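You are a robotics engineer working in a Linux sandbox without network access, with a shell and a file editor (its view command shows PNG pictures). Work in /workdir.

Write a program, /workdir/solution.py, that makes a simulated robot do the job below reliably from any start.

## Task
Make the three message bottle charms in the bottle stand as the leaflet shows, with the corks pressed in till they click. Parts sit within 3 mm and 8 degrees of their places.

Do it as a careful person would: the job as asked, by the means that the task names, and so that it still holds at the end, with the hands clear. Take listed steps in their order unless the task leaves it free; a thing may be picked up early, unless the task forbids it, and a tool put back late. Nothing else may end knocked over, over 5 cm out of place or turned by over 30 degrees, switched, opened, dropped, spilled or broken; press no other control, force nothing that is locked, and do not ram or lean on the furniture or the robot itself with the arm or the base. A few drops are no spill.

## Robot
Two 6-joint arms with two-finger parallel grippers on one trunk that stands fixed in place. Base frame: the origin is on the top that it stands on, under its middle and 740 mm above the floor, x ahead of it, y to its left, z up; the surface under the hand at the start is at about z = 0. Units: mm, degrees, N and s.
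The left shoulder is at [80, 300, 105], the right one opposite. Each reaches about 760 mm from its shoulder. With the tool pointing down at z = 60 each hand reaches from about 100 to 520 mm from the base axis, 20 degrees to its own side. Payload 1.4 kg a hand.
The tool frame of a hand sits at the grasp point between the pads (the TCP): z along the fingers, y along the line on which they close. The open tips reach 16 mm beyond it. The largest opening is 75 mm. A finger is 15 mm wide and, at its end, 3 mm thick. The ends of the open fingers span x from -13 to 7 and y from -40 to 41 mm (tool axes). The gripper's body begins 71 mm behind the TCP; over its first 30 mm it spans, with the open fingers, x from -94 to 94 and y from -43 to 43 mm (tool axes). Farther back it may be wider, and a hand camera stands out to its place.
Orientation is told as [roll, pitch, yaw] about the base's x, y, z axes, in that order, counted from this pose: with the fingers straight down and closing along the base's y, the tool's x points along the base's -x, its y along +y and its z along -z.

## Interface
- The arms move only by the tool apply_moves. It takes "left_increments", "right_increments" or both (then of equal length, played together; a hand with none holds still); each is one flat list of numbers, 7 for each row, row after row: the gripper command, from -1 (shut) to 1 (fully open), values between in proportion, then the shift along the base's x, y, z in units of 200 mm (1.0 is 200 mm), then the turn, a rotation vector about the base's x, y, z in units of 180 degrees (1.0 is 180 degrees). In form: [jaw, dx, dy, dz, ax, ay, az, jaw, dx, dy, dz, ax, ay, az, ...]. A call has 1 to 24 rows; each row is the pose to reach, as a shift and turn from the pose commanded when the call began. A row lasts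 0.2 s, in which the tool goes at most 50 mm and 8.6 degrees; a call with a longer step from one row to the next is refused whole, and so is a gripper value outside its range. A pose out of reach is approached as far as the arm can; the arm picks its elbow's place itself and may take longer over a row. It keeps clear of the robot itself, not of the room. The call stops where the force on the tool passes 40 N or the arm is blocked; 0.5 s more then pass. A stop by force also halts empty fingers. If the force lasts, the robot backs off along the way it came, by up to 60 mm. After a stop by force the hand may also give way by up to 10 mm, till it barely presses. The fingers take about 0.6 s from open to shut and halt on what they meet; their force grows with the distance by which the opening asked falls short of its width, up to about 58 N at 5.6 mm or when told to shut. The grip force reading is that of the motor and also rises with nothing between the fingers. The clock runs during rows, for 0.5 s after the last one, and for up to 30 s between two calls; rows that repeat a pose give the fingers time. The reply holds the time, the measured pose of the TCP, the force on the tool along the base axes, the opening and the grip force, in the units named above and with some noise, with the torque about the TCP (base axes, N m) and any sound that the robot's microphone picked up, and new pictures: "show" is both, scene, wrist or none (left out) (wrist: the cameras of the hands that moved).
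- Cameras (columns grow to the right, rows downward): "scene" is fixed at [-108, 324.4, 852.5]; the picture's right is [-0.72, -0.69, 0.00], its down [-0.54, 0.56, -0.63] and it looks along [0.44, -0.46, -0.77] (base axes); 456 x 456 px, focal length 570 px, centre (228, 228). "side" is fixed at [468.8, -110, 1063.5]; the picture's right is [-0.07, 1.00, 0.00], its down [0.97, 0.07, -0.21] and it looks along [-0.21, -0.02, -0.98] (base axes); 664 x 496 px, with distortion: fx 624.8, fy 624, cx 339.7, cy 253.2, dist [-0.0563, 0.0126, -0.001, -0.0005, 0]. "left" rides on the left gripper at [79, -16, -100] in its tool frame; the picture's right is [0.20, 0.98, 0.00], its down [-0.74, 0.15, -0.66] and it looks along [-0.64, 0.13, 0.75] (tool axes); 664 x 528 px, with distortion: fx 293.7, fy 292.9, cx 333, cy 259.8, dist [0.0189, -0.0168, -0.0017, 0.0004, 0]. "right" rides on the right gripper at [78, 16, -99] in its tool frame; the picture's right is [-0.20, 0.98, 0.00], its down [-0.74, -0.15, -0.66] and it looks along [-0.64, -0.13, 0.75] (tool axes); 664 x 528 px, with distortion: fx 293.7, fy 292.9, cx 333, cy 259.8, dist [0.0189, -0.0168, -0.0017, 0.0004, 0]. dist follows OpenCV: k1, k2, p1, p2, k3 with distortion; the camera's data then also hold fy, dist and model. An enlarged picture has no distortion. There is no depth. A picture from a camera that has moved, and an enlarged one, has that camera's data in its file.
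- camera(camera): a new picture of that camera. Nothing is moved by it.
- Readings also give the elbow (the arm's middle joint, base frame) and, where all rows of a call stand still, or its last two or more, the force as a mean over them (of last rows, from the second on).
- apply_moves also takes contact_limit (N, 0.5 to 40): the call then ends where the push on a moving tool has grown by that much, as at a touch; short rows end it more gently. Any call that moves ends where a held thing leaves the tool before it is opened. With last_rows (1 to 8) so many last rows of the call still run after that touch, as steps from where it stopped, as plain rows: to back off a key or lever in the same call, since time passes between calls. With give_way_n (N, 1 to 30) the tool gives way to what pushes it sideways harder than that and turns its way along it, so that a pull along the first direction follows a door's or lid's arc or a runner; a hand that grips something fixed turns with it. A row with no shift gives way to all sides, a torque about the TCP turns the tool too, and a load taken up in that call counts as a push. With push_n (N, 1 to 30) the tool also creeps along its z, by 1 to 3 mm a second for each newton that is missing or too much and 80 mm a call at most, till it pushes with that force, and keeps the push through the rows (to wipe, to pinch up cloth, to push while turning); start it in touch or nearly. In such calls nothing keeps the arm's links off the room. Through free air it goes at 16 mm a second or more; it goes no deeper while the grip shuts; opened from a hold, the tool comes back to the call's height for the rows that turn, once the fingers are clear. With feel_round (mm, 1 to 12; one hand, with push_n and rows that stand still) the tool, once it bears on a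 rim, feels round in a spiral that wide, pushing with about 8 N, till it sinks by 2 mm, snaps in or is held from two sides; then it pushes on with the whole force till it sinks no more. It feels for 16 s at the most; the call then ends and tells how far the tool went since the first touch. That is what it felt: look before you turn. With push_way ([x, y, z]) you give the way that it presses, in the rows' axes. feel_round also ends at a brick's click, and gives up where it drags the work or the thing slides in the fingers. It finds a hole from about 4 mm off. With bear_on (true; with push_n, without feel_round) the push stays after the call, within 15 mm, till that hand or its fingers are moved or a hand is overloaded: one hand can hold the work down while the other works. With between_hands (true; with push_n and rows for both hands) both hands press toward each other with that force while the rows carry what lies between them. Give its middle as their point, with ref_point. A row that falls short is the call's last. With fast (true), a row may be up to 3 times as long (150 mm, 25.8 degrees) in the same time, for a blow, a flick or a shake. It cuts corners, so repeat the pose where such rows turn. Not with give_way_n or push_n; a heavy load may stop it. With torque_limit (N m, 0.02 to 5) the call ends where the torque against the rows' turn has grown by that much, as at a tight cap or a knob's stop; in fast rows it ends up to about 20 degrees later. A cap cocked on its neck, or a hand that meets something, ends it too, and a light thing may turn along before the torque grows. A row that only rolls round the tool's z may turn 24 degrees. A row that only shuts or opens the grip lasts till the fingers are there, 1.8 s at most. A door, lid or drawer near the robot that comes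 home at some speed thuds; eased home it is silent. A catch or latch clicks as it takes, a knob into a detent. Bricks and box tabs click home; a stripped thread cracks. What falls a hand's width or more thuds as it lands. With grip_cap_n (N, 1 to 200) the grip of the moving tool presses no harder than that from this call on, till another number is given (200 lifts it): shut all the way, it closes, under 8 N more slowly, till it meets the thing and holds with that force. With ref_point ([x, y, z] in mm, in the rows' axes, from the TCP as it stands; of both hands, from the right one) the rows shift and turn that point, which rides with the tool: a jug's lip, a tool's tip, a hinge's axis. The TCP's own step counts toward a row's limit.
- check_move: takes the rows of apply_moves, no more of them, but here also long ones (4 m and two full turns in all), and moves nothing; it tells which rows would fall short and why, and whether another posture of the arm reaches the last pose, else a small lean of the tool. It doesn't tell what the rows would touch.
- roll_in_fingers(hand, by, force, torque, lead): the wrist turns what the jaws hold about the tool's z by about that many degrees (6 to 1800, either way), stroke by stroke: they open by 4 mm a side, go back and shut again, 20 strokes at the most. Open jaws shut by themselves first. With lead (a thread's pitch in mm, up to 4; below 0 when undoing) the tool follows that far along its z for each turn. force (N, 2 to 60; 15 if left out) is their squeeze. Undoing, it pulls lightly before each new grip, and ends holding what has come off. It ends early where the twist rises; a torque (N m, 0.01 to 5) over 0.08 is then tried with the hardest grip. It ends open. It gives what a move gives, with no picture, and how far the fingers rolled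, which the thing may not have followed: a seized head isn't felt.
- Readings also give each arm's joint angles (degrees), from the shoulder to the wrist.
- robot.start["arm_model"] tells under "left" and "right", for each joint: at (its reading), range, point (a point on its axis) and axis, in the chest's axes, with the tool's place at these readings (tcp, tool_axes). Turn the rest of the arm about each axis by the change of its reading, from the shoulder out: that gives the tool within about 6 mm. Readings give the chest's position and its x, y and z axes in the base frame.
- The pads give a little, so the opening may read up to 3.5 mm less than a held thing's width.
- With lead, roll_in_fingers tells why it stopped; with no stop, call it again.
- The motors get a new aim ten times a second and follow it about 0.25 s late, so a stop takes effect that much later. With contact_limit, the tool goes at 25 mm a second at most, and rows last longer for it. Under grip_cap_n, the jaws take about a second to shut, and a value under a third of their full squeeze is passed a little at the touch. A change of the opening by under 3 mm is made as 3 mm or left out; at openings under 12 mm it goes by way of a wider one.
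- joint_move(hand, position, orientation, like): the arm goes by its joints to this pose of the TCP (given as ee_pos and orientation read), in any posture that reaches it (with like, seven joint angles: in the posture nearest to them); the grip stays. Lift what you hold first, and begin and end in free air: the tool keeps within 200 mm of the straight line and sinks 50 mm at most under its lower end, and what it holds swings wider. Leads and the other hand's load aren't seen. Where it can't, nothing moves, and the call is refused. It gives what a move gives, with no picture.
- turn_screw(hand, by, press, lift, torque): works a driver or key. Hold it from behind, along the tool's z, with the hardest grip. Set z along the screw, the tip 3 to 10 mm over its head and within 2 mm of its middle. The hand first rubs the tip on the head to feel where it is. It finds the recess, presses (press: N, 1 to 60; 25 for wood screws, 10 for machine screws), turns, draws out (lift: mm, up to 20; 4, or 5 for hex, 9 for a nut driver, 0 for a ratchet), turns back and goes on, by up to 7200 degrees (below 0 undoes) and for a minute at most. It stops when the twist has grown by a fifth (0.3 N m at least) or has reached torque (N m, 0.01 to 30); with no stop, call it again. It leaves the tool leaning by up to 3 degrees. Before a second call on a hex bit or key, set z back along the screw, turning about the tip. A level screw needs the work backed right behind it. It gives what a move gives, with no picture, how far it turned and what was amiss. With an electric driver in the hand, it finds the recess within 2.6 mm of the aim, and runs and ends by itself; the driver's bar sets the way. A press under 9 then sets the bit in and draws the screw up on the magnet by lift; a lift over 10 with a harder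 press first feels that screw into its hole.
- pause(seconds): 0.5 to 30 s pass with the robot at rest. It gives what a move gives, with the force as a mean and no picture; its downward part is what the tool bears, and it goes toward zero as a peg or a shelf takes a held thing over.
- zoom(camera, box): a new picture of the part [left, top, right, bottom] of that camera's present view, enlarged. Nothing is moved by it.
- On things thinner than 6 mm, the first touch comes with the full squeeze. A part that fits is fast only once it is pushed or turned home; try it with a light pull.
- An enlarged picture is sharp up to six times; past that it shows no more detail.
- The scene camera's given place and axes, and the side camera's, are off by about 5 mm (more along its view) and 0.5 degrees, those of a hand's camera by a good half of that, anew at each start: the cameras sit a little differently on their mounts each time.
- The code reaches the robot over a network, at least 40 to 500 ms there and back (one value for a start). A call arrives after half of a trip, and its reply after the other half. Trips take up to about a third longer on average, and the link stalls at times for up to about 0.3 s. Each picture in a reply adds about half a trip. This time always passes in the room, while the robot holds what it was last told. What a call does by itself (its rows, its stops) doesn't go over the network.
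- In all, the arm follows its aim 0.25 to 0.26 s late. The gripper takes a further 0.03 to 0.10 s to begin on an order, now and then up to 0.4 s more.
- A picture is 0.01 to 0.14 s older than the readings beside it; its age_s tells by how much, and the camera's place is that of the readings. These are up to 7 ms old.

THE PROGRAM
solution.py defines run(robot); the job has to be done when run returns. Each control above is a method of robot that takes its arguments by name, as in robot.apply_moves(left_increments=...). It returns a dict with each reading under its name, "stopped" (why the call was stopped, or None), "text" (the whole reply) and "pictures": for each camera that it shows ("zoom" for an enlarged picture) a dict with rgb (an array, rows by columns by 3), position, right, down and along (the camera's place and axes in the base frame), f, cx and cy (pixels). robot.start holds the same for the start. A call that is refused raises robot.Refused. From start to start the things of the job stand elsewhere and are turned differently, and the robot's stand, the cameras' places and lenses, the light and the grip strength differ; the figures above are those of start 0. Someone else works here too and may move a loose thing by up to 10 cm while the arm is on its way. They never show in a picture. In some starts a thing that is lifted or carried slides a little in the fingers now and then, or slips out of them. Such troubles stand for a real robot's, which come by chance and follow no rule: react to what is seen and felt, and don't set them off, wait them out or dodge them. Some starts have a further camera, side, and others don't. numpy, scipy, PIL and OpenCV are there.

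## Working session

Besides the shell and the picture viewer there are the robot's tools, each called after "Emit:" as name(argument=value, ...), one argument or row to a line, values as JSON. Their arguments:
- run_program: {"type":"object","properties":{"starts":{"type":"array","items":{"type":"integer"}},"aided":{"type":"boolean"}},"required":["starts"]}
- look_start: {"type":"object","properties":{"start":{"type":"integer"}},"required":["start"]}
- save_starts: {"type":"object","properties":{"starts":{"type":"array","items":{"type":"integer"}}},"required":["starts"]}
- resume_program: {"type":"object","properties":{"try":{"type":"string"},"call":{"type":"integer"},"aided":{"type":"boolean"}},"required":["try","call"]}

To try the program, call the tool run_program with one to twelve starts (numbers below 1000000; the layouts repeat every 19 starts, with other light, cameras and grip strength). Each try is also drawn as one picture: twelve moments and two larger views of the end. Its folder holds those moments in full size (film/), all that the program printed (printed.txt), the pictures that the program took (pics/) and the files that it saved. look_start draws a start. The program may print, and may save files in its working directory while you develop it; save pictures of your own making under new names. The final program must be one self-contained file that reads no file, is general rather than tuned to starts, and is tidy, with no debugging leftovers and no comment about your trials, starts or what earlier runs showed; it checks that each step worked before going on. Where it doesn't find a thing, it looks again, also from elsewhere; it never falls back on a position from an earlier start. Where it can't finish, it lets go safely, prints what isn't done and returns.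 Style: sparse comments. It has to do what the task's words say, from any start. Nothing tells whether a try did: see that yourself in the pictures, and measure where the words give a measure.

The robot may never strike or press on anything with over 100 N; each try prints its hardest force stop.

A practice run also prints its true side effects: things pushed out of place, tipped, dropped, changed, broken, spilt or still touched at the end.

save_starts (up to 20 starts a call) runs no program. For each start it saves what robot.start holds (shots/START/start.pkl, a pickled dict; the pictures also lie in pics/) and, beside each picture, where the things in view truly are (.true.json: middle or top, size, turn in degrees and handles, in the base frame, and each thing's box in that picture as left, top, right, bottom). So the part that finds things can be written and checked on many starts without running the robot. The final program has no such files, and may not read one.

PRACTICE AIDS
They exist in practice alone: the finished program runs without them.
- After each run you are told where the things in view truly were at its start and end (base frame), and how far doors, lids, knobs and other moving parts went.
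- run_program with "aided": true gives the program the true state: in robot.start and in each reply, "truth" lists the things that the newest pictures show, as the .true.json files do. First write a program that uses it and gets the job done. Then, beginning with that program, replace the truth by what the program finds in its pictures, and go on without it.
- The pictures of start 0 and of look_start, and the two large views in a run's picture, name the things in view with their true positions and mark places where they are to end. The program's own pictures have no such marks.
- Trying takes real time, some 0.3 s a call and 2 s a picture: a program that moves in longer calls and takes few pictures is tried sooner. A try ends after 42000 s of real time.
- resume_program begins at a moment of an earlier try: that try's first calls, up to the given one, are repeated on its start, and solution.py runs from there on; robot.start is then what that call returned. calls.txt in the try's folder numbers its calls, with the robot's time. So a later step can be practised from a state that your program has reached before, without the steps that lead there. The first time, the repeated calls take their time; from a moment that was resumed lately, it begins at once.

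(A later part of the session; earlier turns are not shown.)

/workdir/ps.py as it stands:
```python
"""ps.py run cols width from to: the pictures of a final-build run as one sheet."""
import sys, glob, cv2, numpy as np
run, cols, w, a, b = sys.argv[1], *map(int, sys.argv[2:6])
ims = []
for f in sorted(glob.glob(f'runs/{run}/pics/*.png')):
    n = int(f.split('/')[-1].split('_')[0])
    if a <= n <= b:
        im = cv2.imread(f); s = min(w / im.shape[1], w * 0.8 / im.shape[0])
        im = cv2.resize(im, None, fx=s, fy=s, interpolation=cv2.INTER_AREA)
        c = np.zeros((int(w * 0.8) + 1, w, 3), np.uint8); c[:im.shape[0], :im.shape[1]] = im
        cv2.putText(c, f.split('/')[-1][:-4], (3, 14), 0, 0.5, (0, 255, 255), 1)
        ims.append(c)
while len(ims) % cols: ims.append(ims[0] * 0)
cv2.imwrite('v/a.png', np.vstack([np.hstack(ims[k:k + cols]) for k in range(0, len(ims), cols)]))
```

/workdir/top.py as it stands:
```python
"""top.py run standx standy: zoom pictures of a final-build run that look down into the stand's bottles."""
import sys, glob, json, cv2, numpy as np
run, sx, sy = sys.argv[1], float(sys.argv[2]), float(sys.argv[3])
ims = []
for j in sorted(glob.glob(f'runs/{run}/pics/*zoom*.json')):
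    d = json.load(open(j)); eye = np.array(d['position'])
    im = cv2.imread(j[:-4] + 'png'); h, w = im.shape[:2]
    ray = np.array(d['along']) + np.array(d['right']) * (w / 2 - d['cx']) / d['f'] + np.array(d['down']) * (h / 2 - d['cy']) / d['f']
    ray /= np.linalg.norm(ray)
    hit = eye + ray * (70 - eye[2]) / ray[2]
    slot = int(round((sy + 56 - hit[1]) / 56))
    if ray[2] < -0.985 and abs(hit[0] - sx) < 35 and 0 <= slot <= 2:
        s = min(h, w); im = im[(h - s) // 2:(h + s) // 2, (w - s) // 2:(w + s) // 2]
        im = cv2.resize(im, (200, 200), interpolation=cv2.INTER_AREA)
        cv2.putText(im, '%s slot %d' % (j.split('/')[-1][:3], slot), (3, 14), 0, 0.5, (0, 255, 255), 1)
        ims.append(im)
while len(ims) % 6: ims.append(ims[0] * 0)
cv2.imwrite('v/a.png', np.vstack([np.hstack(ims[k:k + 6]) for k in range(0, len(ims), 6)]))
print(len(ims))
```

View /workdir/runs/068_start728/film.png

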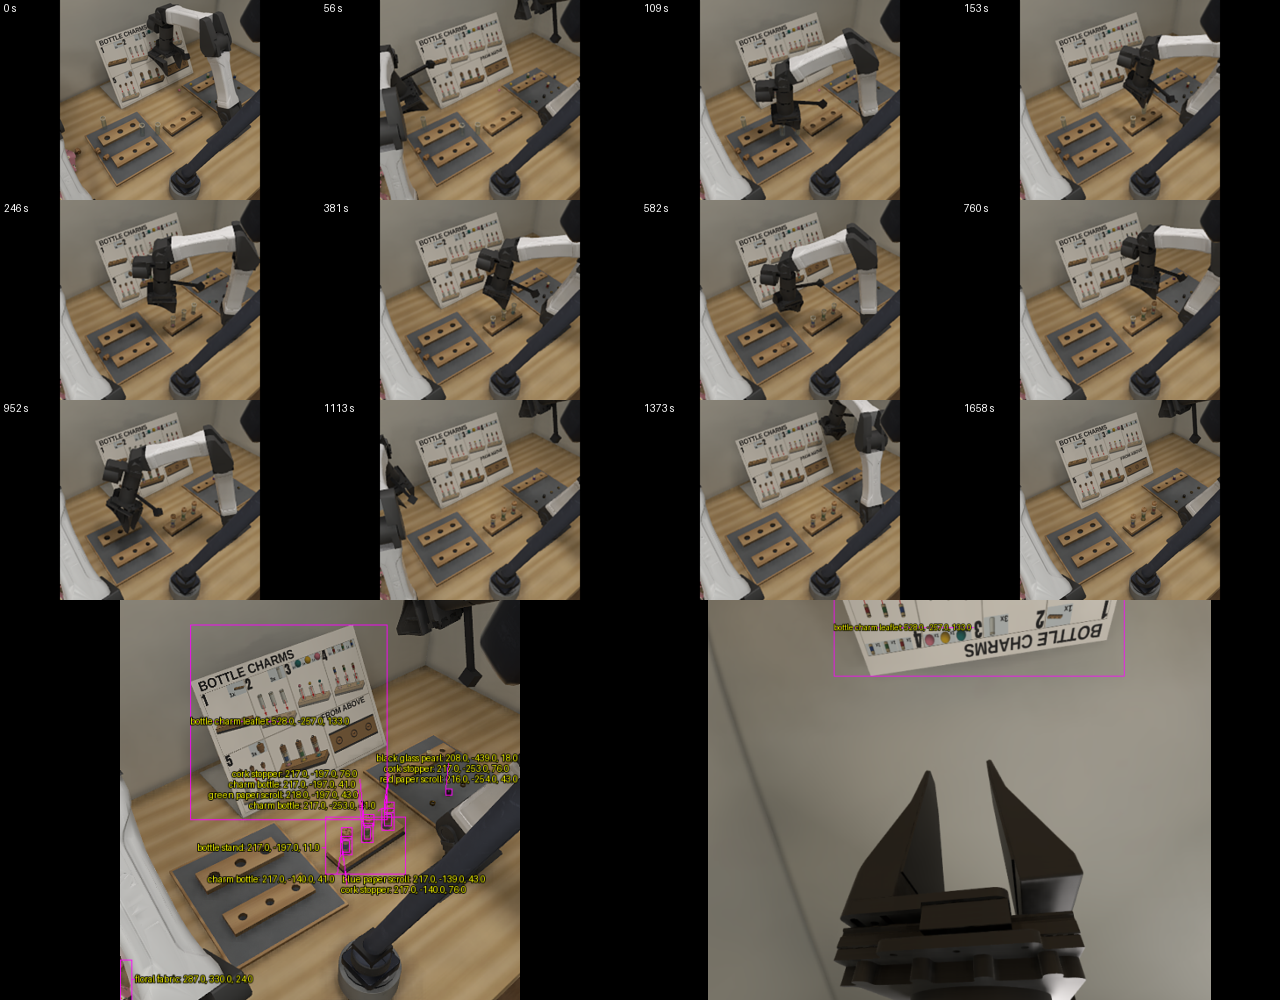

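```bash
cd /workdir && python3 top.py 068_start728 217 -197 && cp v/a.png v/b.png; grep -n -i "click\|snap" runs/068_start728/calls.txt | head; sed -n 1,5p runs/068_start728/calls.txt; cat src/g_sight.py
```

```text
18
1 3.7 s apply_moves
2 8.9 s apply_moves
3 9.0 s camera
4 14.7 s apply_moves
5 14.8 s camera


# ---------------------------------------------------------------- keeping track of parts

COUNTS = {"bottle": 3, "cork": 3, **{colour: 1 for colour in CHROMA}}
LEVELS = (STAND_TOP, 20.0, 18.0, FELT_Z, 0.0)
FLOORS = (STAND_FLOOR, BOARD[2])


def new_part(look):
    kind = "pearl" if look in PEARLS else "scroll" if look in CHROMA else look
    return Part(kind, look if look in CHROMA else None, np.eye(4))


def off_ray(view, point, other):
    """Distance of a point from the line of sight to another."""
    return norm(np.cross(unit(other - view.eye), point - view.eye))


class Watch(Cell):
    """Finds the loose parts and keeps their poses up to date."""

    def __init__(self, robot):
        super().__init__(robot)
        self.rejected, self.last_seen, self.installed = [], {}, {}

    def missing(self):
        return [look for look, count in COUNTS.items() if sum(part.look == look for part in self.parts) < count]

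    def look(self, arm):
        """A wide picture; the parts, and the pictures of them, keep their places beside the nearest fixture."""
        before = self.estimate.places()
        view = super().look(arm)
        for part in self.parts:
            nearest = min(before, key=lambda name: norm(part.place - before[name][:3, 3]))
            name = nearest if part.home is None else "stand"
            change = self.estimate.place(name) @ inv(before[name])
            if part.home is not None or norm(move(change, part.place) - part.place) < 12:
                part.T = change @ part.T
                if part.view is not None:
                    part.view.T = change @ part.view.T
        return view

    @staticmethod
    def zoom(arm, wide, *balls):
        """An enlarged picture that holds some balls, each given as (middle, radius)."""
        ring = bearing(np.arange(0, 360, 30.0))
        return arm.enlarge(wide, np.vstack([point + half * ring @ along_axis(point - wide.eye).T
                                            for point, half in balls]))

    def resting(self, part, view, point, axis, along=0.0):
        """The pose of a part that rests on something, with one point of its axis in the line of sight to a point."""
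        ray = unit(point - view.eye)
        for level in LEVELS:
            place = view.eye + ray * (level + part.depth(axis) + along * axis[2] - view.eye[2]) / ray[2] - along * axis
            if self.ground(place) > level - 0.6:
                break
        return pose(along_axis(axis), place)

    def holes(self):
        """The mouth, radius and floor height of every hole."""
        return [(move(place, (x, y, top)), radius, STAND_FLOOR if name == "stand" else BOARD[2])
                for name, place in self.estimate.places().items()
                for y, _, _, top, xs, radius in RACKS[name] for x in xs]

    def seat(self, part):
        """Uses that a part stands or lies on a level face, where its fitted pose agrees with that."""
        def impose(k, error, doubt):
            gain = part.P @ k / (k @ part.P @ k + doubt ** 2)
            part.T, part.P = shifted(part.T, gain * error), part.P - np.outer(gain, k @ part.P)

        under = self.ground(move(part.T, np.outer([-0.7, 0, 0.7, -1.2, 1.2], EZ * part.reach)))
        slope_allowed = 0.2 if part.kind == "bottle" and np.ptp(under) < 1 else 0.09
        upright, lying = abs(part.axis[2]) > 0.993, abs(part.axis[2]) < slope_allowed and np.ptp(under[:3]) < 1
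        if upright:
            for k in (0, 1):
                impose(np.eye(6)[3 + k], np.degrees(np.cross(part.axis, EZ * np.sign(part.axis[2]))[k]), 0.05)
        elif lying:
            impose(np.r_[0, 0, 0, unit(np.cross(EZ, part.axis))], np.degrees(part.axis[2]), 0.3)
        pts = move(part.T, part.points())
        low = pts[pts[:, 2] < pts[:, 2].min() + 1.0].mean(0)
        low[2] = part.place[2] - part.depth(part.axis)
        doubt = part.P[:3, 2] / (part.P[2, 2] + 0.25 ** 2)
        errors = [level - low[2] for level in {*LEVELS, *FLOORS, *self.supports(part, low)}
                  if np.isclose(self.supports(part, low + doubt * (level - low[2])), level).any()]
        error = min(errors, key=abs, default=-99)
        afloat = 6.0 if part.kind == "bottle" and (upright or lying) else 1.5
        if -afloat - 3 * math.sqrt(part.P[2, 2]) < error < 1.5 + 5 * math.sqrt(part.P[2, 2]):
            impose(np.eye(6)[2], error, 0.25)

    def supports(self, part, low):
        """The heights that a part's lowest point may have at some place."""
        heights = list(self.ground(low + grid([-3, 3], [-3, 3], [0])))
        for mouth, radius, floor in self.holes():
            if norm((low - mouth)[:2]) < 6 and part.axis[2] > 0.99:
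                heights += [floor] if radius > part.radius else [mouth[2] - 8] * (part.kind == "cork")
        return heights

    def genuine(self, part, view, T, quality):
        """Whether a fit shows the part; the scroll board's brass rings look much like a yellow pearl."""
        brass = move(self.estimate.place("scroll board"), RINGS)
        if part.colour == "yellow" and norm((brass - T[:3, 3])[:, :2]).min() < 12:
            return quality > 0.8 and part.colouring(view, T)[0] > 0.88
        return part.plausible(view, T, quality)

    def identify(self, arm, wide, look, point, direction):
        """Takes an enlarged picture of a spotted place; gives the part that is there, if any."""
        part = new_part(look)
        if direction is EZ:
            poses = [self.resting(part, wide, point, EZ, 29.0)]
        else:
            across = None if direction is None else np.cross(direction, point - wide.eye)
            poses = [self.resting(part, wide, point, axis) for axis in part.axes(across)]
        reach = 18 if part.kind == "bottle" and direction is not EZ else 8
        scores, places = part.slide(wide, poses, reach)
        if scores.max() < 0.25:
            return None
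        view = self.zoom(arm, wide, (places[scores.argmax()], part.reach + 18))
        quality, part.T, part.P = part.locate(view, poses, reach, spread(5, 8))
        if not self.genuine(part, view, part.T, quality) or any(other.distance(part.place) < 0 for other in self.parts):
            return None
        part.score, part.view = quality, view
        self.seat(part)
        return part

    def scan(self, arm, wide, middle, half):
        """Adds the parts that a wide picture shows round a point and that are not known yet."""
        self.cloth.carve(wide)
        holes = [mouth for mouth, _, _ in self.holes()]
        for strength, look, point, direction in spot(wide, COUNTS, middle, half):
            wanted = look in self.missing()
            known = [part for part in self.parts if part.look == look or part.home is not None or not wanted]
            line = point + unit(wide.eye - point) * np.arange(-25, 90, 4.0)[:, None]
            misses = sum(look == name and norm(point - at) < 12 for name, at in self.rejected)
            if (any(part.distance(line).min() < 5 for part in known) or self.behind_leaflet(point) > 3
                    or (look == "cork" and min(off_ray(wide, hole, point) for hole in holes) < 9)
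                    or (not wanted and strength < (0.62 if look == "cork" else 0.48))
                    or misses >= (3 if wanted else 1)):
                continue
            part = self.identify(arm, wide, look, point, direction)
            if part is None:
                self.rejected.append((look, point))
            else:
                self.parts.append(part)

    def survey(self, wanted, near=None):
        """Looks over the table, beginning near a point, till the wanted parts are found."""
        stand = self.estimate.place("stand")
        stops = [("right", (300, 40)), ("right", (120, 100)), ("right", (-100, 100)), ("left", (-200, 60)),
                 ("left", (-380, 130)), ("right", (420, 120)), ("right", (380, -40)), ("right", (150, -60)),
                 ("right", (0, 170)), ("right", (-120, -60)), ("left", (-380, -30)), ("left", (-250, 200))]
        stops = [(self.arms[hand], move(stand, (*at, 0))) for hand, at in stops]
        if near is not None:
            stops = [(self.nearest_arm(near), near * (1, 1, 0))] + sorted(stops, key=lambda stop: norm(stop[1] - near))
        for k, (arm, target) in enumerate(stops * 2):
            if not set(wanted) & set(self.missing()) and (near is not None or k >= 5):
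                return
            wide = self.look_at(arm, target, 330 if k < len(stops) else 270, slant=30 if k < len(stops) else 12)
            if wide is not None:
                self.scan(arm, wide, wide.eye, 420)

    def nearest_arm(self, point):
        return min(self.arms.values(), key=lambda arm: norm(point - arm.base[:3, 3]) + 60 * arm.side)

    def inspect(self, part):
        """Fits a part afresh in a close picture, together with its last one; forgets it if it isn't there."""
        across = None if part.view is None else part.place - part.view.eye
        for slant in (28, 42, 12):
            for arm in (self.nearest_arm(part.place), self.other(self.nearest_arm(part.place))):
                wide = self.look_at(arm, part.place, 200, slant=slant, across=across)
                if wide is not None:
                    break
            else:
                continue
            view = self.zoom(arm, wide, (part.place, part.reach + 16))
            axes = part.axes()
            if part.kind == "bottle":
                axes = axes[(np.abs(axes @ part.axis) > 0.92) | (axes[:, 2] == 1)]
            poses = [part.T] + [pose(along_axis(axis, part.T[:3, :3]), part.place) for axis in axes]
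            quality, T, P = part.locate(view, poses, 9, spread(5, 8), part.view)
            if self.genuine(part, view, T, quality):
                part.T, part.P, part.score, part.view, part.sure = T, P, quality, view, True
                self.seat(part)
                twins = [other for other in self.parts if other is not part and other.distance(part.place) < 0]
                if any(other.home is not None for other in twins):
                    break
                self.parts = [other for other in self.parts if other not in twins]
                self.scan(arm, wide, part.place, 130)
                return True
            if quality < 0.35 and slant != 28:
                break
        self.forget(part)
        return False

    def weed(self):
        """Where more parts of a sort are known than there are, takes a closer look at the least clear ones."""
        for look, count in COUNTS.items():
            for _ in range(4):
                alike = [part for part in self.parts if part.look == look]
                doubtful = [part for part in alike if not part.sure and part.home is None]
                if len(alike) > count and doubtful:
                    self.inspect(min(doubtful, key=lambda part: part.score))

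    def forget(self, part):
        self.parts = [other for other in self.parts if other is not part]
        self.rejected, self.last_seen[part.look] = [], part.place

    def follow_up(self, part, view, reach=5):
        """Corrects a part's pose by one more picture; tells whether it is still there."""
        start = pose(part.T[:3, :3], part.slide(view, [part.T], reach)[1][0])
        share, T, P = part.fit(view, part.T, part.P + spread(0.8, 1.0), start)
        quality = (share + part.agreement(view, T)) / 2
        if quality < 0.4:
            return False
        part.T, part.P, part.view = pose(along_axis(T[:3, 2], part.T[:3, :3]), T[:3, 3]), P, view
        return True

    def gauge(self, arm, view):
        """Measures how the held part sits between the fingers: as it was taken, unless it has clearly slid."""
        part, tool = arm.held, view.T @ inv(arm.lens)
        pad, axes = shift((0, 0, 10)), np.kron(np.eye(2), tool[:3, :3])
        # A pearl is told by its colour from a bottle's mouth behind it, which is just as round.
        part.shaded = part.kind != "pearl"
        turns = [0] if part.kind == "pearl" else [0, *np.arange(-90, -1, 6.0), *np.arange(6, 91, 6.0)]
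        poses = [tool @ pad @ pose(turn(EY, a)) @ inv(pad) @ arm.taken for a in turns]
        scores, places = part.slide(view, poses, 9)
        likely = dict.fromkeys([0, *np.argsort(0.002 * np.abs(turns) - part.evidence(view, poses, scores))[:3]])
        fits, part.shaded = [], True
        for slid, k in [(False, 0)] + [(True, k) for k in likely]:
            start = pose(poses[k][:3, :3], places[k]) if slid else poses[0]
            mm = max(0.7, norm(start[:3, 3] - poses[k][:3, 3]))
            pitch = 3.0 if k or part.kind == "bottle" else 0.2
            share, T, _ = part.fit(view, poses[k], axes @ spread((mm, 0.6, mm), (0.6, pitch, 0.6)) @ axes.T, start)
            quality = (share + part.agreement(view, T)) / 2
            if part.kind == "pearl":
                quality *= ramp(part.colouring(view, T)[0], 0.1, 0.4)
            toll = 0.03 * slid + 0.04 * (k > 0) + 0.0015 * angle(T[:3, 2], poses[0][:3, 2])
            fits.append((part.evidence(view, [T], [quality])[0] - toll, quality, slid, T))
        part.shaded = False
        _, quality, slid, T = max(fits, key=lambda fit: fit[0])
        if quality < 0.3:
            raise Trouble(f"the {part} does not show in the fingers")
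        part.T, arm.grasp = T, inv(tool) @ T
        if slid:
            arm.taken = arm.grasp
        return quality
```

```bash
cd /workdir && cat src/d_parts.py
```

```text
# ---------------------------------------------------------------- parts

# Colours as (log red/green, log green/blue), with the felt taken as neutral.
CHROMA = {"pink": (0.46, -0.11), "yellow": (0.18, 0.95), "teal": (-0.8, 0.01), "blue": (-0.37, -0.5),
          "green": (-0.52, 0.58), "red": (1.08, 0.12), "purple": (0.4, -0.6)}
PEARLS, SCROLLS = ("pink", "yellow", "teal"), ("blue", "green", "red")
WOOD = np.array([0.175, 0.32])
# How glassy a tint is: glass makes wood and felt a little greener, and the pink fabric paler.
GLASS = ((-0.3, 0.07, 0.15, 0.26, 0.38), (6, -1.4, 1.5, 1.5, -1.2))

# Convex solids of revolution as (z, radius) pairs; z points to the end that belongs on top.
TUBE, BORE, COLLAR = ((-29, 8.3), (-27.5, 9.75), (24, 9.75)), ((-26, 7.5), (24, 7.5)), ((24, 10), (29, 10))
HEAD, SHANK = ((-6, 9.75), (5, 9.75), (6, 8.8)), ((-14, 6.2), (-12, 7.25), (-6, 7.25))
EYELET, EYELET_Z, EYELET_RADIUS = ((6, 1.5), (8, 3.6), (11, 3.6), (13.2, 1.5)), 9.5, 3.0
ROLL, BAND = ((-15, 5.5), (-14.5, 6), (14.5, 6), (15, 5.5)), ((-7, 6.15), (7, 6.15))
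BALL = tuple((6.5 * math.sin(a), 6.5 * math.cos(a)) for a in np.linspace(-1.5, 1.5, 17))
SOLIDS = {"bottle": [TUBE, COLLAR], "cork": [HEAD, SHANK, EYELET], "scroll": [ROLL], "pearl": [BALL]}

# Edges to look for: (sort, solid or circle, solids that hide it, spacing, weights of colour, light and any contrast).
EDGES = {
    "bottle": [("outline", BORE, [COLLAR], 3.0, (1.2, 0, 0.15)), ("outline", TUBE, [COLLAR], 4.0, (0.4, 0, 0.8)),
               ("outline", COLLAR, [BORE], 1.5, (0, 0, 1.0)), ("band", (24, 10, -1), [], 1.5, (-0.5, 0, 0.8)),
               ("face", (29, 10.05, 1), [], 1.5, (0, 2.0, 0.3)), ("face", (29, 8.5, 1), [], 1.5, (0, -2.0, 0.3)),
               ("inner", (24, 8.5, -1), [], 1.5, (0, 0, 1.0))],
    "cork": [("outline", HEAD, [SHANK], 1.2, (1.2, 0, 0.25)), ("outline", SHANK, [HEAD], 1.2, (1.2, 0, 0.25))],
    "scroll": [("sides", BAND, [], 1.0, (1.5, 0, 0)), ("band", (-7, 6.15, -1), [], 1.0, (1.5, 0, 0)),
               ("band", (7, 6.15, 1), [], 1.0, (1.5, 0, 0)), ("outline", ROLL, [BAND], 1.5, (0, 0, 0.8))],
    "pearl": [("outline", BALL, [], 0.6, (1.2, 0, 0.2))],
}
# By how many mm the edges seem to lie outside the true ones, and how much that varies.
BLOOM = {"bottle": (0.05, 0.03), "cork": (0.06, 0.03), "scroll": (0.0, 0.03), "pearl": (-0.1, 0.2)}


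def ramp(x, zero, one):
    return np.clip((x - zero) / (one - zero), 0, 1)


def shades(rgb, gains, name):
    """Light, colour along the line from felt to wood, and colour across it; under glare only strong colours count."""
    r, g, b = np.moveaxis(np.log(np.maximum(rgb * gains, 0) + 4), -1, 0)
    across = (r - g - (g - b) * WOOD[0] / WOOD[1]) * (1 if name in CHROMA else ramp(rgb.max(-1), 253, 243))
    return np.stack([b, g - b, across], axis=-1).astype(np.float32)


def likeness(shade, name):
    """How much each pixel has of a material's or a colour's look, from 0 to 1."""
    along, across = shade[..., 1], shade[..., 2]
    if name == "cork":
        return (ramp(across + 0.12 * np.minimum(along, 0.45), 0.055, 0.11)
                * ramp(along, 0.1, 0.35) * ramp(across, 0.25, 0.17))
    if name == "bottle":
        return (ramp(across, 0.02, -0.07) * ramp(across, -0.2, -0.13)
                + ramp(across, 0.45, 0.25) * ramp(across, 0.1, 0.17))
    if name == "brass":
        return ramp(across, -0.02, -0.12) * ramp(along, 0.35, 0.55)
    seen = np.stack([across + along * WOOD[0] / WOOD[1], along], axis=-1)
    want = np.array(CHROMA[name])
    share = seen @ want / (want @ want)
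    astray = norm(seen - share[..., None] * want) / norm(want)
    return (ramp(share, *((0.42, 0.75) if name == "yellow" else (0.2, 0.65))) * ramp(astray, 0.45, 0.25)
            * ramp(share, 2.0, 1.6) * (ramp(across, -0.08, -0.18) if name == "yellow" else 1))


class Patch(View):
    """The part of a view round a point, looked at squarely and at a set number of pixels per mm."""

    def __init__(self, view, point, half, scale):
        away = norm(point - view.eye)
        n = int(half * scale)
        R = Rotation.align_vectors([point - view.eye], [view.T[:3, 2]])[0].as_matrix() @ view.T[:3, :3]
        self.T, self.scale, self.f = pose(R, view.eye), scale, away * scale
        self.c, self.size = np.array([n, n], float), np.array([2 * n + 1] * 2)
        self.grain = away / view.f
        H = np.array([[view.f, 0, view.c[0]], [0, view.f, view.c[1]], [0, 0, 1]]) @ view.T[:3, :3].T @ R
        H = H @ np.array([[1, 0, -n], [0, 1, -n], [0, 0, self.f]])
        shrink = 0.4 / (self.grain * scale)
        rgb = cv2.GaussianBlur(view.rgb, (0, 0), shrink) if shrink > 0.6 else view.rgb
        flags = dict(dsize=tuple(self.size.tolist()), flags=cv2.INTER_LINEAR | cv2.WARP_INVERSE_MAP)
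        self.rgb = cv2.warpPerspective(rgb, H, borderMode=cv2.BORDER_REPLICATE, **flags)
        self.free = cv2.warpPerspective(view.free, H, **flags)
        self.gains = view.gains

    def shade(self, blur, name=None):
        return shades(cv2.GaussianBlur(self.rgb, (0, 0), blur * self.scale), self.gains, name)

    def layers(self, name, blur):
        shade = self.shade(blur, name)
        own = np.interp(shade[..., 2], *GLASS) if name == "bottle" else likeness(shade, name)
        return np.dstack([shade, own]).astype(np.float32)


@functools.lru_cache(None)
def rings(solid, step=7.5):
    return np.vstack([bearing(np.arange(0, 360, step)) * r + EZ * z for z, r in solid])


def silhouette(view, T, solid):
    """The corners of a solid's outline, in its own frame and in the picture."""
    own = rings(solid)
    uv = view.pixels(move(T, own))
    order = cv2.convexHull(uv.astype(np.float32), returnPoints=False)[:, 0]
    return own[order], uv[order]


def region(patch, T, solids, grow=0.0):
    """Mask of some solids, grown by some mm."""
    mask = np.zeros(patch.size[::-1], np.uint8)
    for solid in solids:
        cv2.fillConvexPoly(mask, np.round(silhouette(patch, T, solid)[1] * 16).astype(np.int32), 1, cv2.LINE_8, 4)
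    n = 2 * int(abs(grow) * patch.scale + 0.5) + 1
    return (cv2.dilate if grow > 0 else cv2.erode)(mask, cv2.getStructuringElement(cv2.MORPH_ELLIPSE, (n, n))) > 0


def edge_points(patch, T, sort, shape, spacing):
    """Points on one edge in the part's frame and in the picture, with their outward normals there."""
    if sort in ("outline", "sides"):
        own, uv = (np.vstack([a, a[:1]]) for a in silhouette(patch, T, shape))
        run = np.r_[0, np.cumsum(norm(np.diff(uv, axis=0)))]
        at = np.linspace(0, run[-1], int(run[-1] / patch.scale / spacing), endpoint=False) + 0.01
        k = np.searchsorted(run, at) - 1
        if sort == "sides":
            at, k = (a[own[k, 2] != own[k + 1, 2]] for a in (at, k))
        t = ((at - run[k]) / (run[k + 1] - run[k]))[:, None]
        n = unit(uv[k + 1] - uv[k])[:, ::-1] * (1, -1)
        return own[k] * (1 - t) + own[k + 1] * t, uv[k] * (1 - t) + uv[k + 1] * t, n
    z, r, up = shape
    out = bearing(np.arange(0, 360, math.degrees(spacing / r)))
    sight = unit(move(inv(T), patch.eye) - out * r - EZ * z)
    facing = (sight * out).sum(1)
    out = out[{"band": facing > 0.15, "face": sight[:, 2] * up > 0.25,
               "inner": (facing < -0.3) & (sight[:, 2] > 0.4)}[sort]]
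    own, away = out * r + EZ * z, out if sort == "face" else EZ * up
    return (own, *image_normals(patch, move(T, own), np.cross(EZ, out) @ T[:3, :3].T, away @ T[:3, :3].T))


def part_edges(patch, T, kind, shaded=False):
    """All edges of a kind of part: own points, pixels, normals and weights."""
    rows = []
    for sort, shape, covers, spacing, weights in EDGES[kind]:
        own, uv, n = edge_points(patch, T, sort, shape, min(spacing, 2.0) if shaded else spacing)
        if shaded or (sort == "face" and T[2, 2] < 0.6):
            weights = (0, 0, 1.0) if weights[1] else (0.4, 0, 1.0) if kind == "pearl" else weights
        keep = np.ones(len(uv), bool)
        for cover in covers:
            corners = silhouette(patch, T, cover)[1]
            sides = unit(np.roll(corners, -1, axis=0) - corners)[:, ::-1] * (1, -1)
            keep &= (uv @ sides.T - (corners * sides).sum(1)).max(1) > 0.3 * patch.scale
        rows.append(np.hstack([own, uv, n, np.broadcast_to(weights, own.shape)])[keep])
    return np.split(np.vstack(rows), [3, 5, 7], axis=1)


def edge_strength(layers, uv, n, weights, width):
    """How well the picture steps as expected at uv, which may have a further axis of places to try."""
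    step = sample(layers, uv - n[:, None] * width) - sample(layers, uv + n[:, None] * width)
    contrast = np.sqrt((step[..., 0] / 0.3) ** 2 + (step[..., 1] / 0.13) ** 2 + (step[..., 2] / 0.12) ** 2)
    own, light, any_ = weights.T[..., None]
    return own * np.tanh(step[..., 3] / 1.5) * 1.6 + light * step[..., 0] + any_ * 1.5 * np.tanh(contrast / 1.5)


def along_axis(axis, like=np.eye(3)):
    """The frame like a given one whose z is the axis."""
    return Rotation.align_vectors([axis], [like[:, 2]])[0].as_matrix() @ like


def spread(mm, degrees):
    return np.diag(np.square(np.r_[np.broadcast_to(mm, 3), np.broadcast_to(degrees, 3)]).astype(float))


def shifted(T, six):
    return pose(rot(six[3:]) @ T[:3, :3], T[:3, 3] + six[:3])


class Part:
    """A loose part with its pose T, and that pose's covariance P."""

    def __init__(self, kind, colour, T, P=None):
        self.kind, self.colour, self.T = kind, colour, T
        self.P = spread(2, 5) if P is None else P
        self.score, self.home, self.view, self.shaded = 0.0, None, None, False
        self.sure, self.tries = False, 0

    def __str__(self):
        return f"{self.colour} {self.kind}" if self.colour else self.kind

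    @property
    def place(self):
        return self.T[:3, 3]

    @property
    def axis(self):
        return self.T[:3, 2]

    @property
    def radius(self):
        return max(r for _, r in SOLIDS[self.kind][0])

    @property
    def reach(self):
        return max(math.hypot(*pair) for solid in SOLIDS[self.kind] for pair in solid)

    @property
    def look(self):
        return self.colour or self.kind

    def points(self):
        """Points on the surface, in the part's own frame."""
        return np.vstack([rings(solid[::len(solid) // 5 + 1], 30) for solid in SOLIDS[self.kind]]
                         + [rings(((0, self.radius),), 30)])

    def width(self, grasp):
        """The size between the pads, with the part at a pose in the tool's frame."""
        return self.depth(EZ) + self.depth(-EZ) if abs(grasp[1, 2]) > 0.7 else 2 * self.radius

    def depth(self, axis):
        """How far the part reaches below its middle with its axis so."""
        return max(r * norm(axis[:2]) - z * axis[2] for solid in SOLIDS[self.kind] for z, r in solid)

    def distance(self, pts):
        own = move(inv(self.T), pts)
        if self.kind == "pearl":
            return norm(own) - self.radius
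        d = np.array([[norm(own[..., :2]) - max(r for _, r in solid),
                       np.maximum(solid[0][0] - own[..., 2], own[..., 2] - solid[-1][0])]
                      for solid in SOLIDS[self.kind]])
        return (np.hypot(*np.maximum(d, 0).swapaxes(0, 1)) + np.minimum(d.max(1), 0)).min(0)

    def slide(self, view, poses, reach):
        """Slides the part's edges over a view, for each of some poses; gives the best scores and places."""
        middle = np.mean([T[:3, 3] for T in poses], axis=0)
        patch = Patch(view, middle, self.reach + reach + max(norm(T[:3, 3] - middle) for T in poses) + 8, 2.5)
        layers, scores, places = patch.layers(self.look, 0.6), [], []
        offsets = grid(*[np.arange(-int(reach), int(reach) + 0.5)] * 2)
        offsets = offsets[norm(offsets) <= reach + 0.5]
        for T in poses:
            _, uv, n, weights = part_edges(patch, T, self.kind, self.shaded)
            keep = slice(None, None, len(uv) // 80 + 1)
            tried = uv[keep, None] + offsets * patch.scale
            seen = patch.sees(tried)
            score = (np.tanh(edge_strength(layers, tried, n[keep], weights[keep], patch.scale)) * seen).sum(0)
            score = score / (0.7 * seen.sum(0) + 0.3 * len(seen) + 1e-6)
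            scores.append(score.max())
            aside = patch.T[:3, :2] @ offsets[score.argmax()]
            places.append(T[:3, 3] + aside * norm(T[:3, 3] - view.eye) / norm(middle - view.eye))
        return np.array(scores), np.array(places)

    def agreement(self, view, T):
        return self.slide(view, [T], 1)[0][0]

    def evidence(self, view, poses, qualities):
        """What speaks for each of some poses; a bottle seen end on has fewer edges to its credit."""
        gains = np.asarray(qualities) - 0.25
        if self.kind != "bottle":
            return gains
        patch = Patch(view, poses[0][:3, 3], 4, 2.5)
        body = np.array([(part_edges(patch, T, self.kind)[0][:, 2] < 23).sum() for T in poses])
        return gains * (50 + body) / 120

    def fit(self, view, prior, P, start=None):
        """Fits the edges closely; gives the share that matched, the pose and its covariance."""
        start = prior if start is None else start
        patch = Patch(view, start[:3, 3], self.reach + 9, 7.0)
        x = np.r_[start[:3, 3] - prior[:3, 3], rotvec(start[:3, :3] @ prior[:3, :3].T), 0.0]
        bloom, doubt = BLOOM[self.kind]
        information = np.linalg.inv(np.block([[P, np.zeros((6, 1))],
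                                              [np.zeros((1, 6)), (doubt + 0.6 * patch.grain) ** 2]]))
        finest, share, H = max(0.28, 1.3 * patch.grain), 0.0, information
        for reach, width in ((1.8, max(0.6, finest)), (1.0, max(0.45, finest)), (0.6, finest)):
            layers = patch.layers(self.look, 0.55 * width)
            steps = np.linspace(-1, 1, 15) * (reach + width / 2)
            for _ in range(3):
                T = shifted(prior, x[:6])
                own, uv, n, weights = part_edges(patch, T, self.kind, self.shaded)
                line = uv[:, None] + n[:, None] * steps[:, None] * patch.scale
                seen = patch.sees(line).all(1)
                if seen.sum() < 12:
                    return 0.0, prior, P
                strength = sum(edge_strength(layers, line + d * n[:, None, ::-1] * (1, -1), n, weights,
                                             width * patch.scale)
                               for d in (-2.5, 0, 2.5)) / 3
                r, height = peak(strength * (1 - 0.3 * (steps / steps[-1]) ** 2), steps)
                r, trust = r - x[6] - bloom, ramp(height, 0.15, 0.6) * seen
                J = slope(lambda d: (patch.pixels(move(shifted(T, d), own)) * n).sum(1) / patch.scale, np.zeros(6))[1]
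                J = np.column_stack([J, np.ones(len(J))])
                w = trust / (1 + (r / (0.3 * reach)) ** 2) / (0.2 + patch.grain) ** 2
                H = J.T @ (J * w[:, None]) + information
                x = x + np.linalg.solve(H, J.T @ (w * r) - information @ x)
                if not norm(prior[:3, 3] + x[:3] - start[:3, 3]) < 30:
                    return 0.0, prior, P
                share = (trust * (np.abs(r) < 0.2 + 0.6 * patch.grain)).sum() / (0.8 * seen.sum() + 0.2 * len(seen))
        return share, shifted(prior, x[:6]), np.linalg.inv(H)[:6, :6]

    def colouring(self, view, T):
        """How much of the part's face has its colour, and how mottled it is."""
        patch = Patch(view, T[:3, 3], self.reach + 4, 3.0)
        near_end = ((7, 6), (15, 6)) if (view.eye - T[:3, 3]) @ T[:3, 2] > 0 else ((-15, 6), (-7, 6))
        shown, hiding = {"bottle": ([BORE], [COLLAR]), "cork": ([HEAD, SHANK], []),
                         "scroll": ([BAND], [near_end]), "pearl": ([BALL], [])}[self.kind]
        margin = -1.5 if self.kind == "cork" else -0.8
        inside = region(patch, T, shown, margin) & ~region(patch, T, hiding, 0.5) & (patch.free > 0)
        if inside.sum() < 40:
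            return 0.0, 0.0
        mottle = np.abs(patch.shade(0.4)[..., 0] - patch.shade(1.2)[..., 0])
        return likeness(patch.shade(0.5, self.look), self.look)[inside].mean(), np.median(mottle[inside])

    def marks(self, view, T):
        """From -1 to 1: whether a cork's eyelet or a bottle's collar shows where it should, and a pearl has no hole."""
        patch = Patch(view, T[:3, 3], self.reach + 5, 4.0)
        eye = move(inv(T), view.eye)
        if self.kind == "bottle":
            side, shade = 10 * bearing(heading(eye) + np.arange(-60, 61, 8.0)), patch.shade(0.3)
            uv = [patch.pixels(move(T, np.vstack([side + EZ * (z + d) for d in (-1.3, 0, 1.3)]))) for z in (26.5, 20)]
            if min(patch.sees(a).mean() for a in uv) < 0.3:
                return 0.0
            if unit(eye)[2] > 0.8:
                return 1.0
            collar, glass = (np.median(sample(shade, a)[patch.sees(a)], axis=0) for a in uv)
            return ramp(collar[0] - glass[0], -0.1, 0.25) + ramp(abs(collar[1] - 0.13), 0.15, 0.06) - 1
        if self.kind == "pearl":
            light = cv2.GaussianBlur(patch.rgb.max(-1), (0, 0), 2)[region(patch, T, [BALL], -1.8) & (patch.free > 0)]
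            return ramp(np.percentile(light, 5) / np.percentile(light, 70), 0.35, 0.65) - 1 if len(light) else 0.0
        if self.kind == "scroll":
            return 0.0
        brass = patch.layers("brass", 0.2)[..., 3] * patch.free
        due = region(patch, T, [EYELET], 0.7) & (patch.free > 0)
        if eye[2] < 0:
            due &= ~region(patch, T, [HEAD], -0.7)
        found, astray, area = (a.sum() / patch.scale ** 2 for a in (brass[due], brass[~due], due))
        return (min(found, 6) - min(astray, 6) - np.clip(0.25 * (area - 22) - found, 0, 6)) / 6

    def axes(self, across=None):
        """Directions that the axis may have, within a plane if its normal is given."""
        if self.kind == "pearl":
            return EZ[None]
        level, step = (4, 7) if self.kind == "bottle" else (10, 25)
        rows = [EZ[None], -EZ[None], bearing(np.arange(0, 360, level))]
        for rise in np.radians(np.arange(step, 80, step)):
            ring = bearing(np.linspace(0, 360, int(360 / step * math.cos(rise)), endpoint=False)) * math.cos(rise)
            rows += [ring + EZ * math.sin(rise), ring - EZ * math.sin(rise)]
        axes = np.vstack(rows)
        keep = axes[:, 2] >= (0 if self.kind == "scroll" else -1)
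        if across is not None:
            keep[2:] &= np.abs(axes[2:] @ unit(across)) < 0.14
        return axes[keep]

    def unlikely(self, T):
        """A toll on poses in which the part would have to lean on something."""
        rise = abs(T[2, 2])
        if self.kind == "bottle":
            return (0.08 < rise < 0.998) * (0.04 + 0.12 * rise)
        return (0.08 < rise < 0.99) * 0.04

    def refit(self, view, T, P, start):
        """Like fit, but with a quality from 0 to 1 that also counts the part's marks."""
        share, T, P = self.fit(view, T, P, start)
        return (share + self.agreement(view, T)) / 2 + 0.1 * self.marks(view, T), T, P

    def weigh(self, view, start, prior, earlier):
        """Fits a pose in a view, with the depth from an earlier one; gives (evidence, quality, pose, covariance)."""
        quality, T, P = self.refit(view, start, prior, start)
        total = max(self.evidence(view, [T], [quality])[0], 0.05)
        if earlier is not None:
            loose = P + spread(1.0, 0.5)
            second, there, tight = self.refit(earlier, T, loose, pose(T[:3, :3], self.slide(earlier, [T], 7)[1][0]))
            total += max(self.evidence(earlier, [there], [second])[0], 0.05)
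            gain = P @ np.linalg.inv(loose)
            both = shifted(T, gain @ np.r_[there[:3, 3] - T[:3, 3], rotvec(there[:3, :3] @ T[:3, :3].T)])
            if second > 0.35 and self.agreement(view, both) > self.agreement(view, T) - 0.1:
                T, P = both, P + gain @ (tight - loose) @ gain.T
        return total - self.unlikely(T), quality, T, P

    def locate(self, view, poses, reach, prior, earlier=None):
        """The best of some poses in a view, as (quality, pose, covariance)."""
        scores, places = self.slide(view, poses, reach)
        tried, fits = [], [(-9.0, 0.0, poses[0], prior)]
        for k in np.argsort([self.unlikely(T) for T in poses] - self.evidence(view, poses, scores)):
            distinct = all(angle(poses[k][:3, 2], other) > 22 for other in tried)
            if len(tried) < 5 and distinct and scores[k] > 0.5 * scores.max():
                tried.append(poses[k][:3, 2])
                fits.append(self.weigh(view, pose(poses[k][:3, :3], places[k]), prior, earlier))
        T = max(fits, key=lambda fit: fit[0])[2]
        if self.kind == "bottle" and abs(T[2, 2]) < 0.5:
            ends = [pose(along_axis(bearing(heading(T[:3, 2]) + 180 + a)), T[:3, 3]) for a in range(-6, 7, 2)]
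            scores, places = self.slide(view, ends, 5)
            fits.append(self.weigh(view, pose(ends[scores.argmax()][:3, :3], places[scores.argmax()]), prior, earlier))
        if self.kind == "bottle" and 0.88 < T[2, 2] < 0.9995:
            upright = pose(along_axis(EZ, T[:3, :3]), move(T, EZ * 29) - EZ * 29)
            fits.append(self.weigh(view, upright, spread(5, 0.7), earlier))
        return max(fits, key=lambda fit: fit[0])[1:]

    def plausible(self, view, T, quality):
        colour, mottle = self.colouring(view, T)
        if self.kind == "bottle":
            return quality > (0.38 if colour > 0.45 else 0.6 if colour > 0.26 or T[2, 2] > 0.6 else 0.78)
        if self.kind == "cork":
            return quality > 0.45 and colour > 0.45 and mottle > 0.022
        return quality > (0.55 if self.kind == "pearl" else 0.45) and colour > 0.45 and self.marks(view, T) > -0.55

    def shows_inside(self, view):
        """Whether a pearl's colour or a scroll's spiral shows in the middle of a bottle seen from above."""
        patch = Patch(view, self.place, 3.2, 8.0)
        pearls = [colour for colour in PEARLS if likeness(patch.shade(0.3, colour), colour).mean() > 0.4]
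        if self.kind == "pearl":
            return self.colour in pearls
        return not pearls and np.median(np.abs(patch.shade(0.12)[..., 0] - patch.shade(0.6)[..., 0])) > 0.04

    def eyelet(self, view):
        """A cork's pose with x in the plane of its eyelet, and how clearly that shows."""
        patch = Patch(view, move(self.T, EZ * EYELET_Z), 7, 10.0)
        brass = patch.layers("brass", 0.12)[..., 3]
        around, yaws, scores = np.radians(np.arange(0, 360, 10))[:, None], np.arange(0, 180, 1.5), []
        for yaw in yaws:
            loop = move(self.T, EZ * EYELET_Z + EYELET_RADIUS * (np.cos(around) * bearing(yaw) + np.sin(around) * EZ))
            drawn = np.zeros(patch.size, np.float32)
            cv2.polylines(drawn, [np.round(patch.pixels(loop) * 16).astype(np.int32)], True, 1.0, 13, cv2.LINE_8, 4)
            overlap = cv2.matchTemplate(brass, drawn[15:-15, 15:-15], cv2.TM_CCORR).max()
            scores.append(2 * overlap / (drawn.sum() + brass.sum()))
        scores = np.array(scores)
        weight = np.maximum(scores - (0.85 * scores.max() + 0.15 * scores.min()), 0)
        return self.T @ pose(turn(EZ, heading(weight @ bearing(2 * yaws)) / 2)), scores.max()


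# ---------------------------------------------------------------- spotting parts

def summits(image, least, apart):
    """Row and column of the local maxima, highest first."""
    top = np.argwhere((image >= cv2.dilate(image, np.ones((apart, apart)))) & (image > least))
    kept = []
    for at in top[np.argsort(-image[tuple(top.T)])][:200]:
        if all(norm(at - other) > apart * 0.7 for other in kept):
            kept.append(at)
    return kept[:12]


def pink_mask(view):
    return (likeness(shades(view.rgb, view.gains, "pink"), "pink") > 0.5).astype(np.uint8) * view.free


def cloth_mask(view):
    """Where the floral fabric is in a wide picture."""
    count, labels, stats, _ = cv2.connectedComponentsWithStats(pink_mask(view))
    per_pixel = (view.eye[2] / view.f) ** 2
    mask = np.isin(labels, [k for k in range(1, count) if stats[k, 4] * per_pixel > 700]).astype(np.uint8)
    return cv2.morphologyEx(mask, cv2.MORPH_CLOSE, cv2.getStructuringElement(cv2.MORPH_ELLIPSE, (13, 13)))


def cloth_moved(before, after, point):
    """Whether the fabric's pattern round a point differs between two pictures from the same place."""
    span = np.arange(-70, 71.0)
    pts, seen, masks = (point * (1, 1, 0) + grid(span, span, [12])).reshape(len(span), -1, 3), True, []
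    for view in (before, after):
        masks.append(sample(pink_mask(view) * cloth_mask(view), view.pixels(pts)))
        seen = seen & view.sees(view.pixels(pts))
    change = ((masks[0] != masks[1]) & seen).astype(np.uint8)
    return cv2.morphologyEx(change, cv2.MORPH_OPEN, np.ones((4, 4))).sum() > 350


class Cloth:
    """The space that the fabric may fill: what no picture has shown to be free of it."""
    LOW, STEP, SIZE = np.array([100.0, -750.0, 3.0]), 6.0, (100, 210, 13)

    def __init__(self):
        self.cells = self.LOW + self.STEP * grid(*map(np.arange, self.SIZE))
        self.pro, self.con, self.field = np.zeros(len(self.cells)), np.zeros(len(self.cells)), None

    def carve(self, view):
        uv = view.pixels(self.cells)
        k = np.flatnonzero(view.sees(uv) & (unit(self.cells - view.eye)[:, 2] < -0.45))
        j, i = np.round(uv[k]).astype(int).T
        inside = cv2.dilate(cloth_mask(view), np.ones((3, 3)))[i, j]
        self.pro[k] += inside
        self.con[k] += 1 - inside
        self.field = None

    def distance(self, pts):
        if self.field is None:
            filled = np.cumprod((self.pro > 4 * self.con).reshape(self.SIZE), axis=2) > 0
            self.field = np.full(self.SIZE, 99.0)
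            if filled.any():
                self.field = self.STEP * (ndimage.distance_transform_edt(~filled)
                                          - ndimage.distance_transform_edt(filled))
                self.field -= np.sign(self.field) * self.STEP / 2
        at = (pts - self.LOW) / self.STEP
        above = np.maximum(at[:, 2] - self.SIZE[2] + 1, 0) * self.STEP
        return ndimage.map_coordinates(self.field, at.T, order=1, mode="nearest") + above


def bars(glass, cloth):
    """For each pixel of a picture from above, how well a lying bottle fits there, and its direction."""
    span, size = np.arange(-36, 37.0, 2), glass.shape[::-1]
    around, yaws, scores = np.dstack([*np.meshgrid(span, span), np.zeros((37, 37))]), np.arange(0, 180, 7.5), []
    glass, maybe = (cv2.resize(image.astype(np.float32), None, fx=0.5, fy=0.5, interpolation=cv2.INTER_AREA)
                    for image in (glass, glass + 0.25 * cloth))
    for yaw in yaws:
        x, y, _ = np.abs(np.moveaxis(around @ turn(EZ, yaw), -1, 0))
        bar, beside = (x < 25) & (y < 7), (x < 36) & (y < 15) & ((x > 28) | (y > 10))
        scores.append(cv2.filter2D(maybe, -1, np.float32(bar / bar.sum()))
                      - cv2.filter2D(glass, -1, np.float32(beside / beside.sum())))
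    return (cv2.resize(np.max(scores, axis=0), size),
            cv2.resize(yaws[np.argmax(scores, axis=0)], size, interpolation=cv2.INTER_NEAREST))


def spot(view, looks, middle, half):
    """Places round a point of a wide picture that may show a part: (strength, look, point, direction of its length)."""
    low = np.maximum(middle[:2] - half, (90, -860))
    high = np.maximum(np.minimum(middle[:2] + half, (720, 420)), low + 80)
    rgb, valid, pts = view.from_above(low, high, 1.0, 15.0)
    valid &= (norm(pts - view.eye) < 540) & (unit(pts - view.eye)[..., 2] < -0.52)
    shade = {bright: shades(rgb, view.gains, name) for bright, name in ((True, "pink"), (False, None))}
    cloth = sample(cv2.dilate(cloth_mask(view), np.ones((5, 5))), view.pixels(pts)) > 0
    found = []
    for look in looks:
        own = (likeness(shade[look in CHROMA], look) * (valid & ~cloth)).astype(np.float32)
        if look == "bottle":
            best, yaws = bars(own, cloth)
            found += [(best[i, j], look, pts[i, j], bearing(yaws[i, j])) for i, j in summits(best * valid, 0.3, 17)]
        else:
            blob = cv2.GaussianBlur(own, (0, 0), 3.5) - 0.5 * cv2.GaussianBlur(own, (0, 0), 12)
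            found += [(blob[i, j], look, pts[i, j], None)
                      for i, j in summits(blob, 0.45 if look == "cork" else 0.22, 17)]
    if "bottle" in looks:
        rgb, valid, pts = view.from_above(low, high, 1.0, 62.0)
        light = np.log(rgb[..., 2] + 4)

        def at(offset):
            return cv2.warpAffine(light, np.c_[np.eye(2), -offset[:2]], light.shape[::-1],
                                  borderMode=cv2.BORDER_REPLICATE)

        ring = sum(np.clip(at(9.3 * d) - np.maximum(at(6.3 * d), at(12.3 * d)), -0.1, 0.2)
                   for d in bearing(np.arange(0, 360, 22.5))) / 3.2
        ring *= valid & (norm(pts - view.eye) < 500) & (unit(pts - view.eye)[..., 2] < -0.6)
        found += [(ring[i, j] + 0.2, "bottle", pts[i, j], EZ) for i, j in summits(ring, 0.35, 17)]
    return sorted(found, key=lambda item: -item[0])
```

View /workdir/v/b.png

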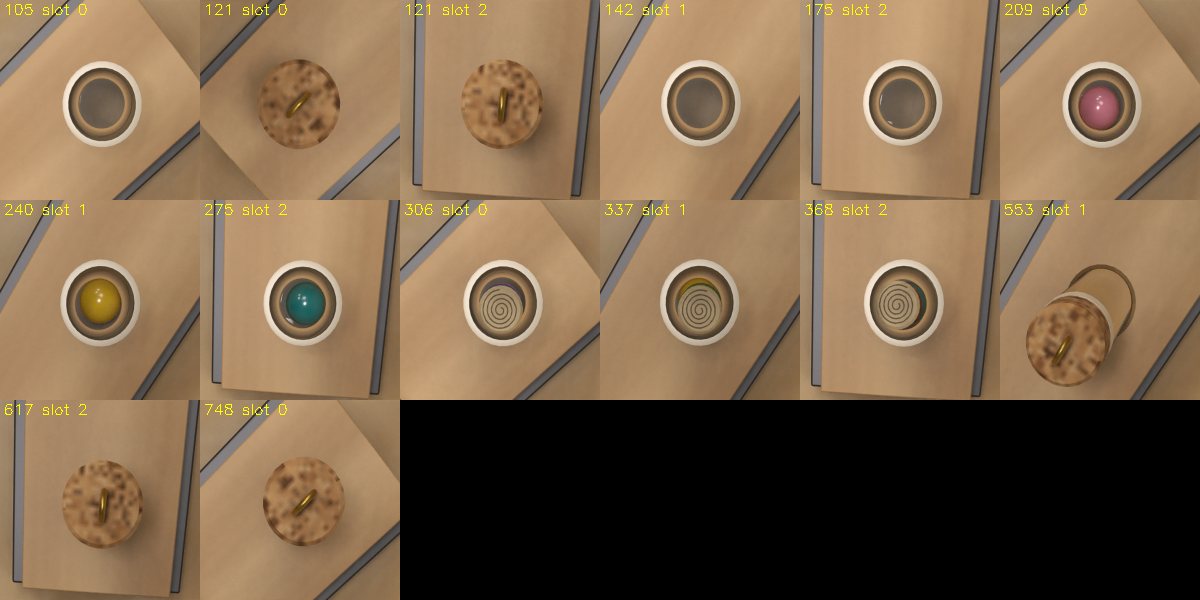

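```bash
cd /workdir && ls runs/068_start728/pics/*.png | sed 's/.*\///' | awk -F_ '$1>=520 && $1<=625' | tr '\n' ' '; sed -n 520,625p runs/068_start728/calls.txt | tr '\n' ';'; python3 ps.py 068_start728 5 300 532 575
```

```text
520_right.png 521_zoom.png 524_right.png 525_zoom.png 538_right.png 539_zoom.png 552_right.png 553_zoom.png 556_right.png 557_zoom.png 561_right.png 562_zoom.png 570_right.png 571_zoom.png 578_right.png 579_zoom.png 583_right.png 584_zoom.png 592_right.png 593_zoom.png 595_right.png 596_zoom.png 599_right.png 600_zoom.png 616_right.png 617_zoom.png 620_left.png 621_zoom.png 624_left.png 625_zoom.png 520 706.8 s apply_moves;521 706.8 s camera;522 707.1 s zoom;523 708.8 s apply_moves;524 709.9 s apply_moves;525 710.9 s apply_moves;526 712.1 s apply_moves;527 713.3 s apply_moves;528 715.0 s apply_moves;529 715.1 s camera;530 715.4 s zoom;531 716.5 s apply_moves;532 721.2 s apply_moves;533 721.2 s camera;534 721.4 s zoom;535 722.9 s apply_moves;536 724.1 s apply_moves;537 725.1 s apply_moves;538 726.0 s apply_moves;539 727.8 s apply_moves;540 729.6 s apply_moves;541 732.2 s apply_moves;542 732.3 s camera;543 732.5 s zoom;544 735.9 s apply_moves;545 736.0 s camera;546 736.2 s zoom;547 737.9 s apply_moves;548 738.9 s apply_moves;549 739.0 s camera;550 739.2 s zoom;551 740.7 s apply_moves;552 741.7 s apply_moves;553 742.6 s apply_moves;554 743.6 s apply_moves;555 745.4 s apply_moves;556 746.4 s apply_moves;557 748.6 s apply_moves;558 750.8 s apply_moves;559 752.9 s apply_moves;560 755.1 s apply_moves;561 756.7 s apply_moves;562 757.9 s apply_moves;563 759.6 s apply_moves;564 763.5 s apply_moves;565 763.6 s camera;566 763.8 s zoom;567 767.7 s apply_moves;568 771.2 s apply_moves;569 771.3 s camera;570 771.5 s zoom;571 787.5 s apply_moves;572 789.2 s apply_moves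;573 789.3 s camera;574 789.5 s zoom;575 791.0 s apply_moves;576 792.2 s apply_moves;577 793.1 s apply_moves;578 794.1 s apply_moves;579 795.9 s apply_moves;580 797.7 s apply_moves;581 798.7 s apply_moves;582 798.8 s camera;583 804.5 s apply_moves;584 805.4 s apply_moves;585 805.5 s camera;586 805.7 s zoom;587 807.4 s apply_moves;588 808.6 s apply_moves;589 809.6 s apply_moves;590 810.8 s apply_moves;591 811.9 s apply_moves;592 813.7 s apply_moves;593 813.8 s camera;594 814.0 s zoom;595 820.8 s apply_moves;596 824.0 s apply_moves;597 824.1 s camera;598 824.3 s zoom;599 825.8 s apply_moves;600 827.0 s apply_moves;601 828.0 s apply_moves;602 828.9 s apply_moves;603 829.9 s apply_moves;604 831.9 s apply_moves;605 833.7 s apply_moves;606 836.3 s apply_moves;607 836.4 s camera;608 836.6 s zoom;609 838.3 s apply_moves;610 839.5 s apply_moves;611 840.5 s apply_moves;612 841.4 s apply_moves;613 842.6 s apply_moves;614 844.4 s apply_moves;615 844.5 s camera;616 844.6 s zoom;617 855.6 s apply_moves;618 856.6 s apply_moves;619 860.0 s apply_moves;620 860.0 s camera;621 860.3 s zoom;622 861.8 s apply_moves;623 862.9 s apply_moves;624 863.9 s apply_moves;625 864.9 s apply_moves;
```

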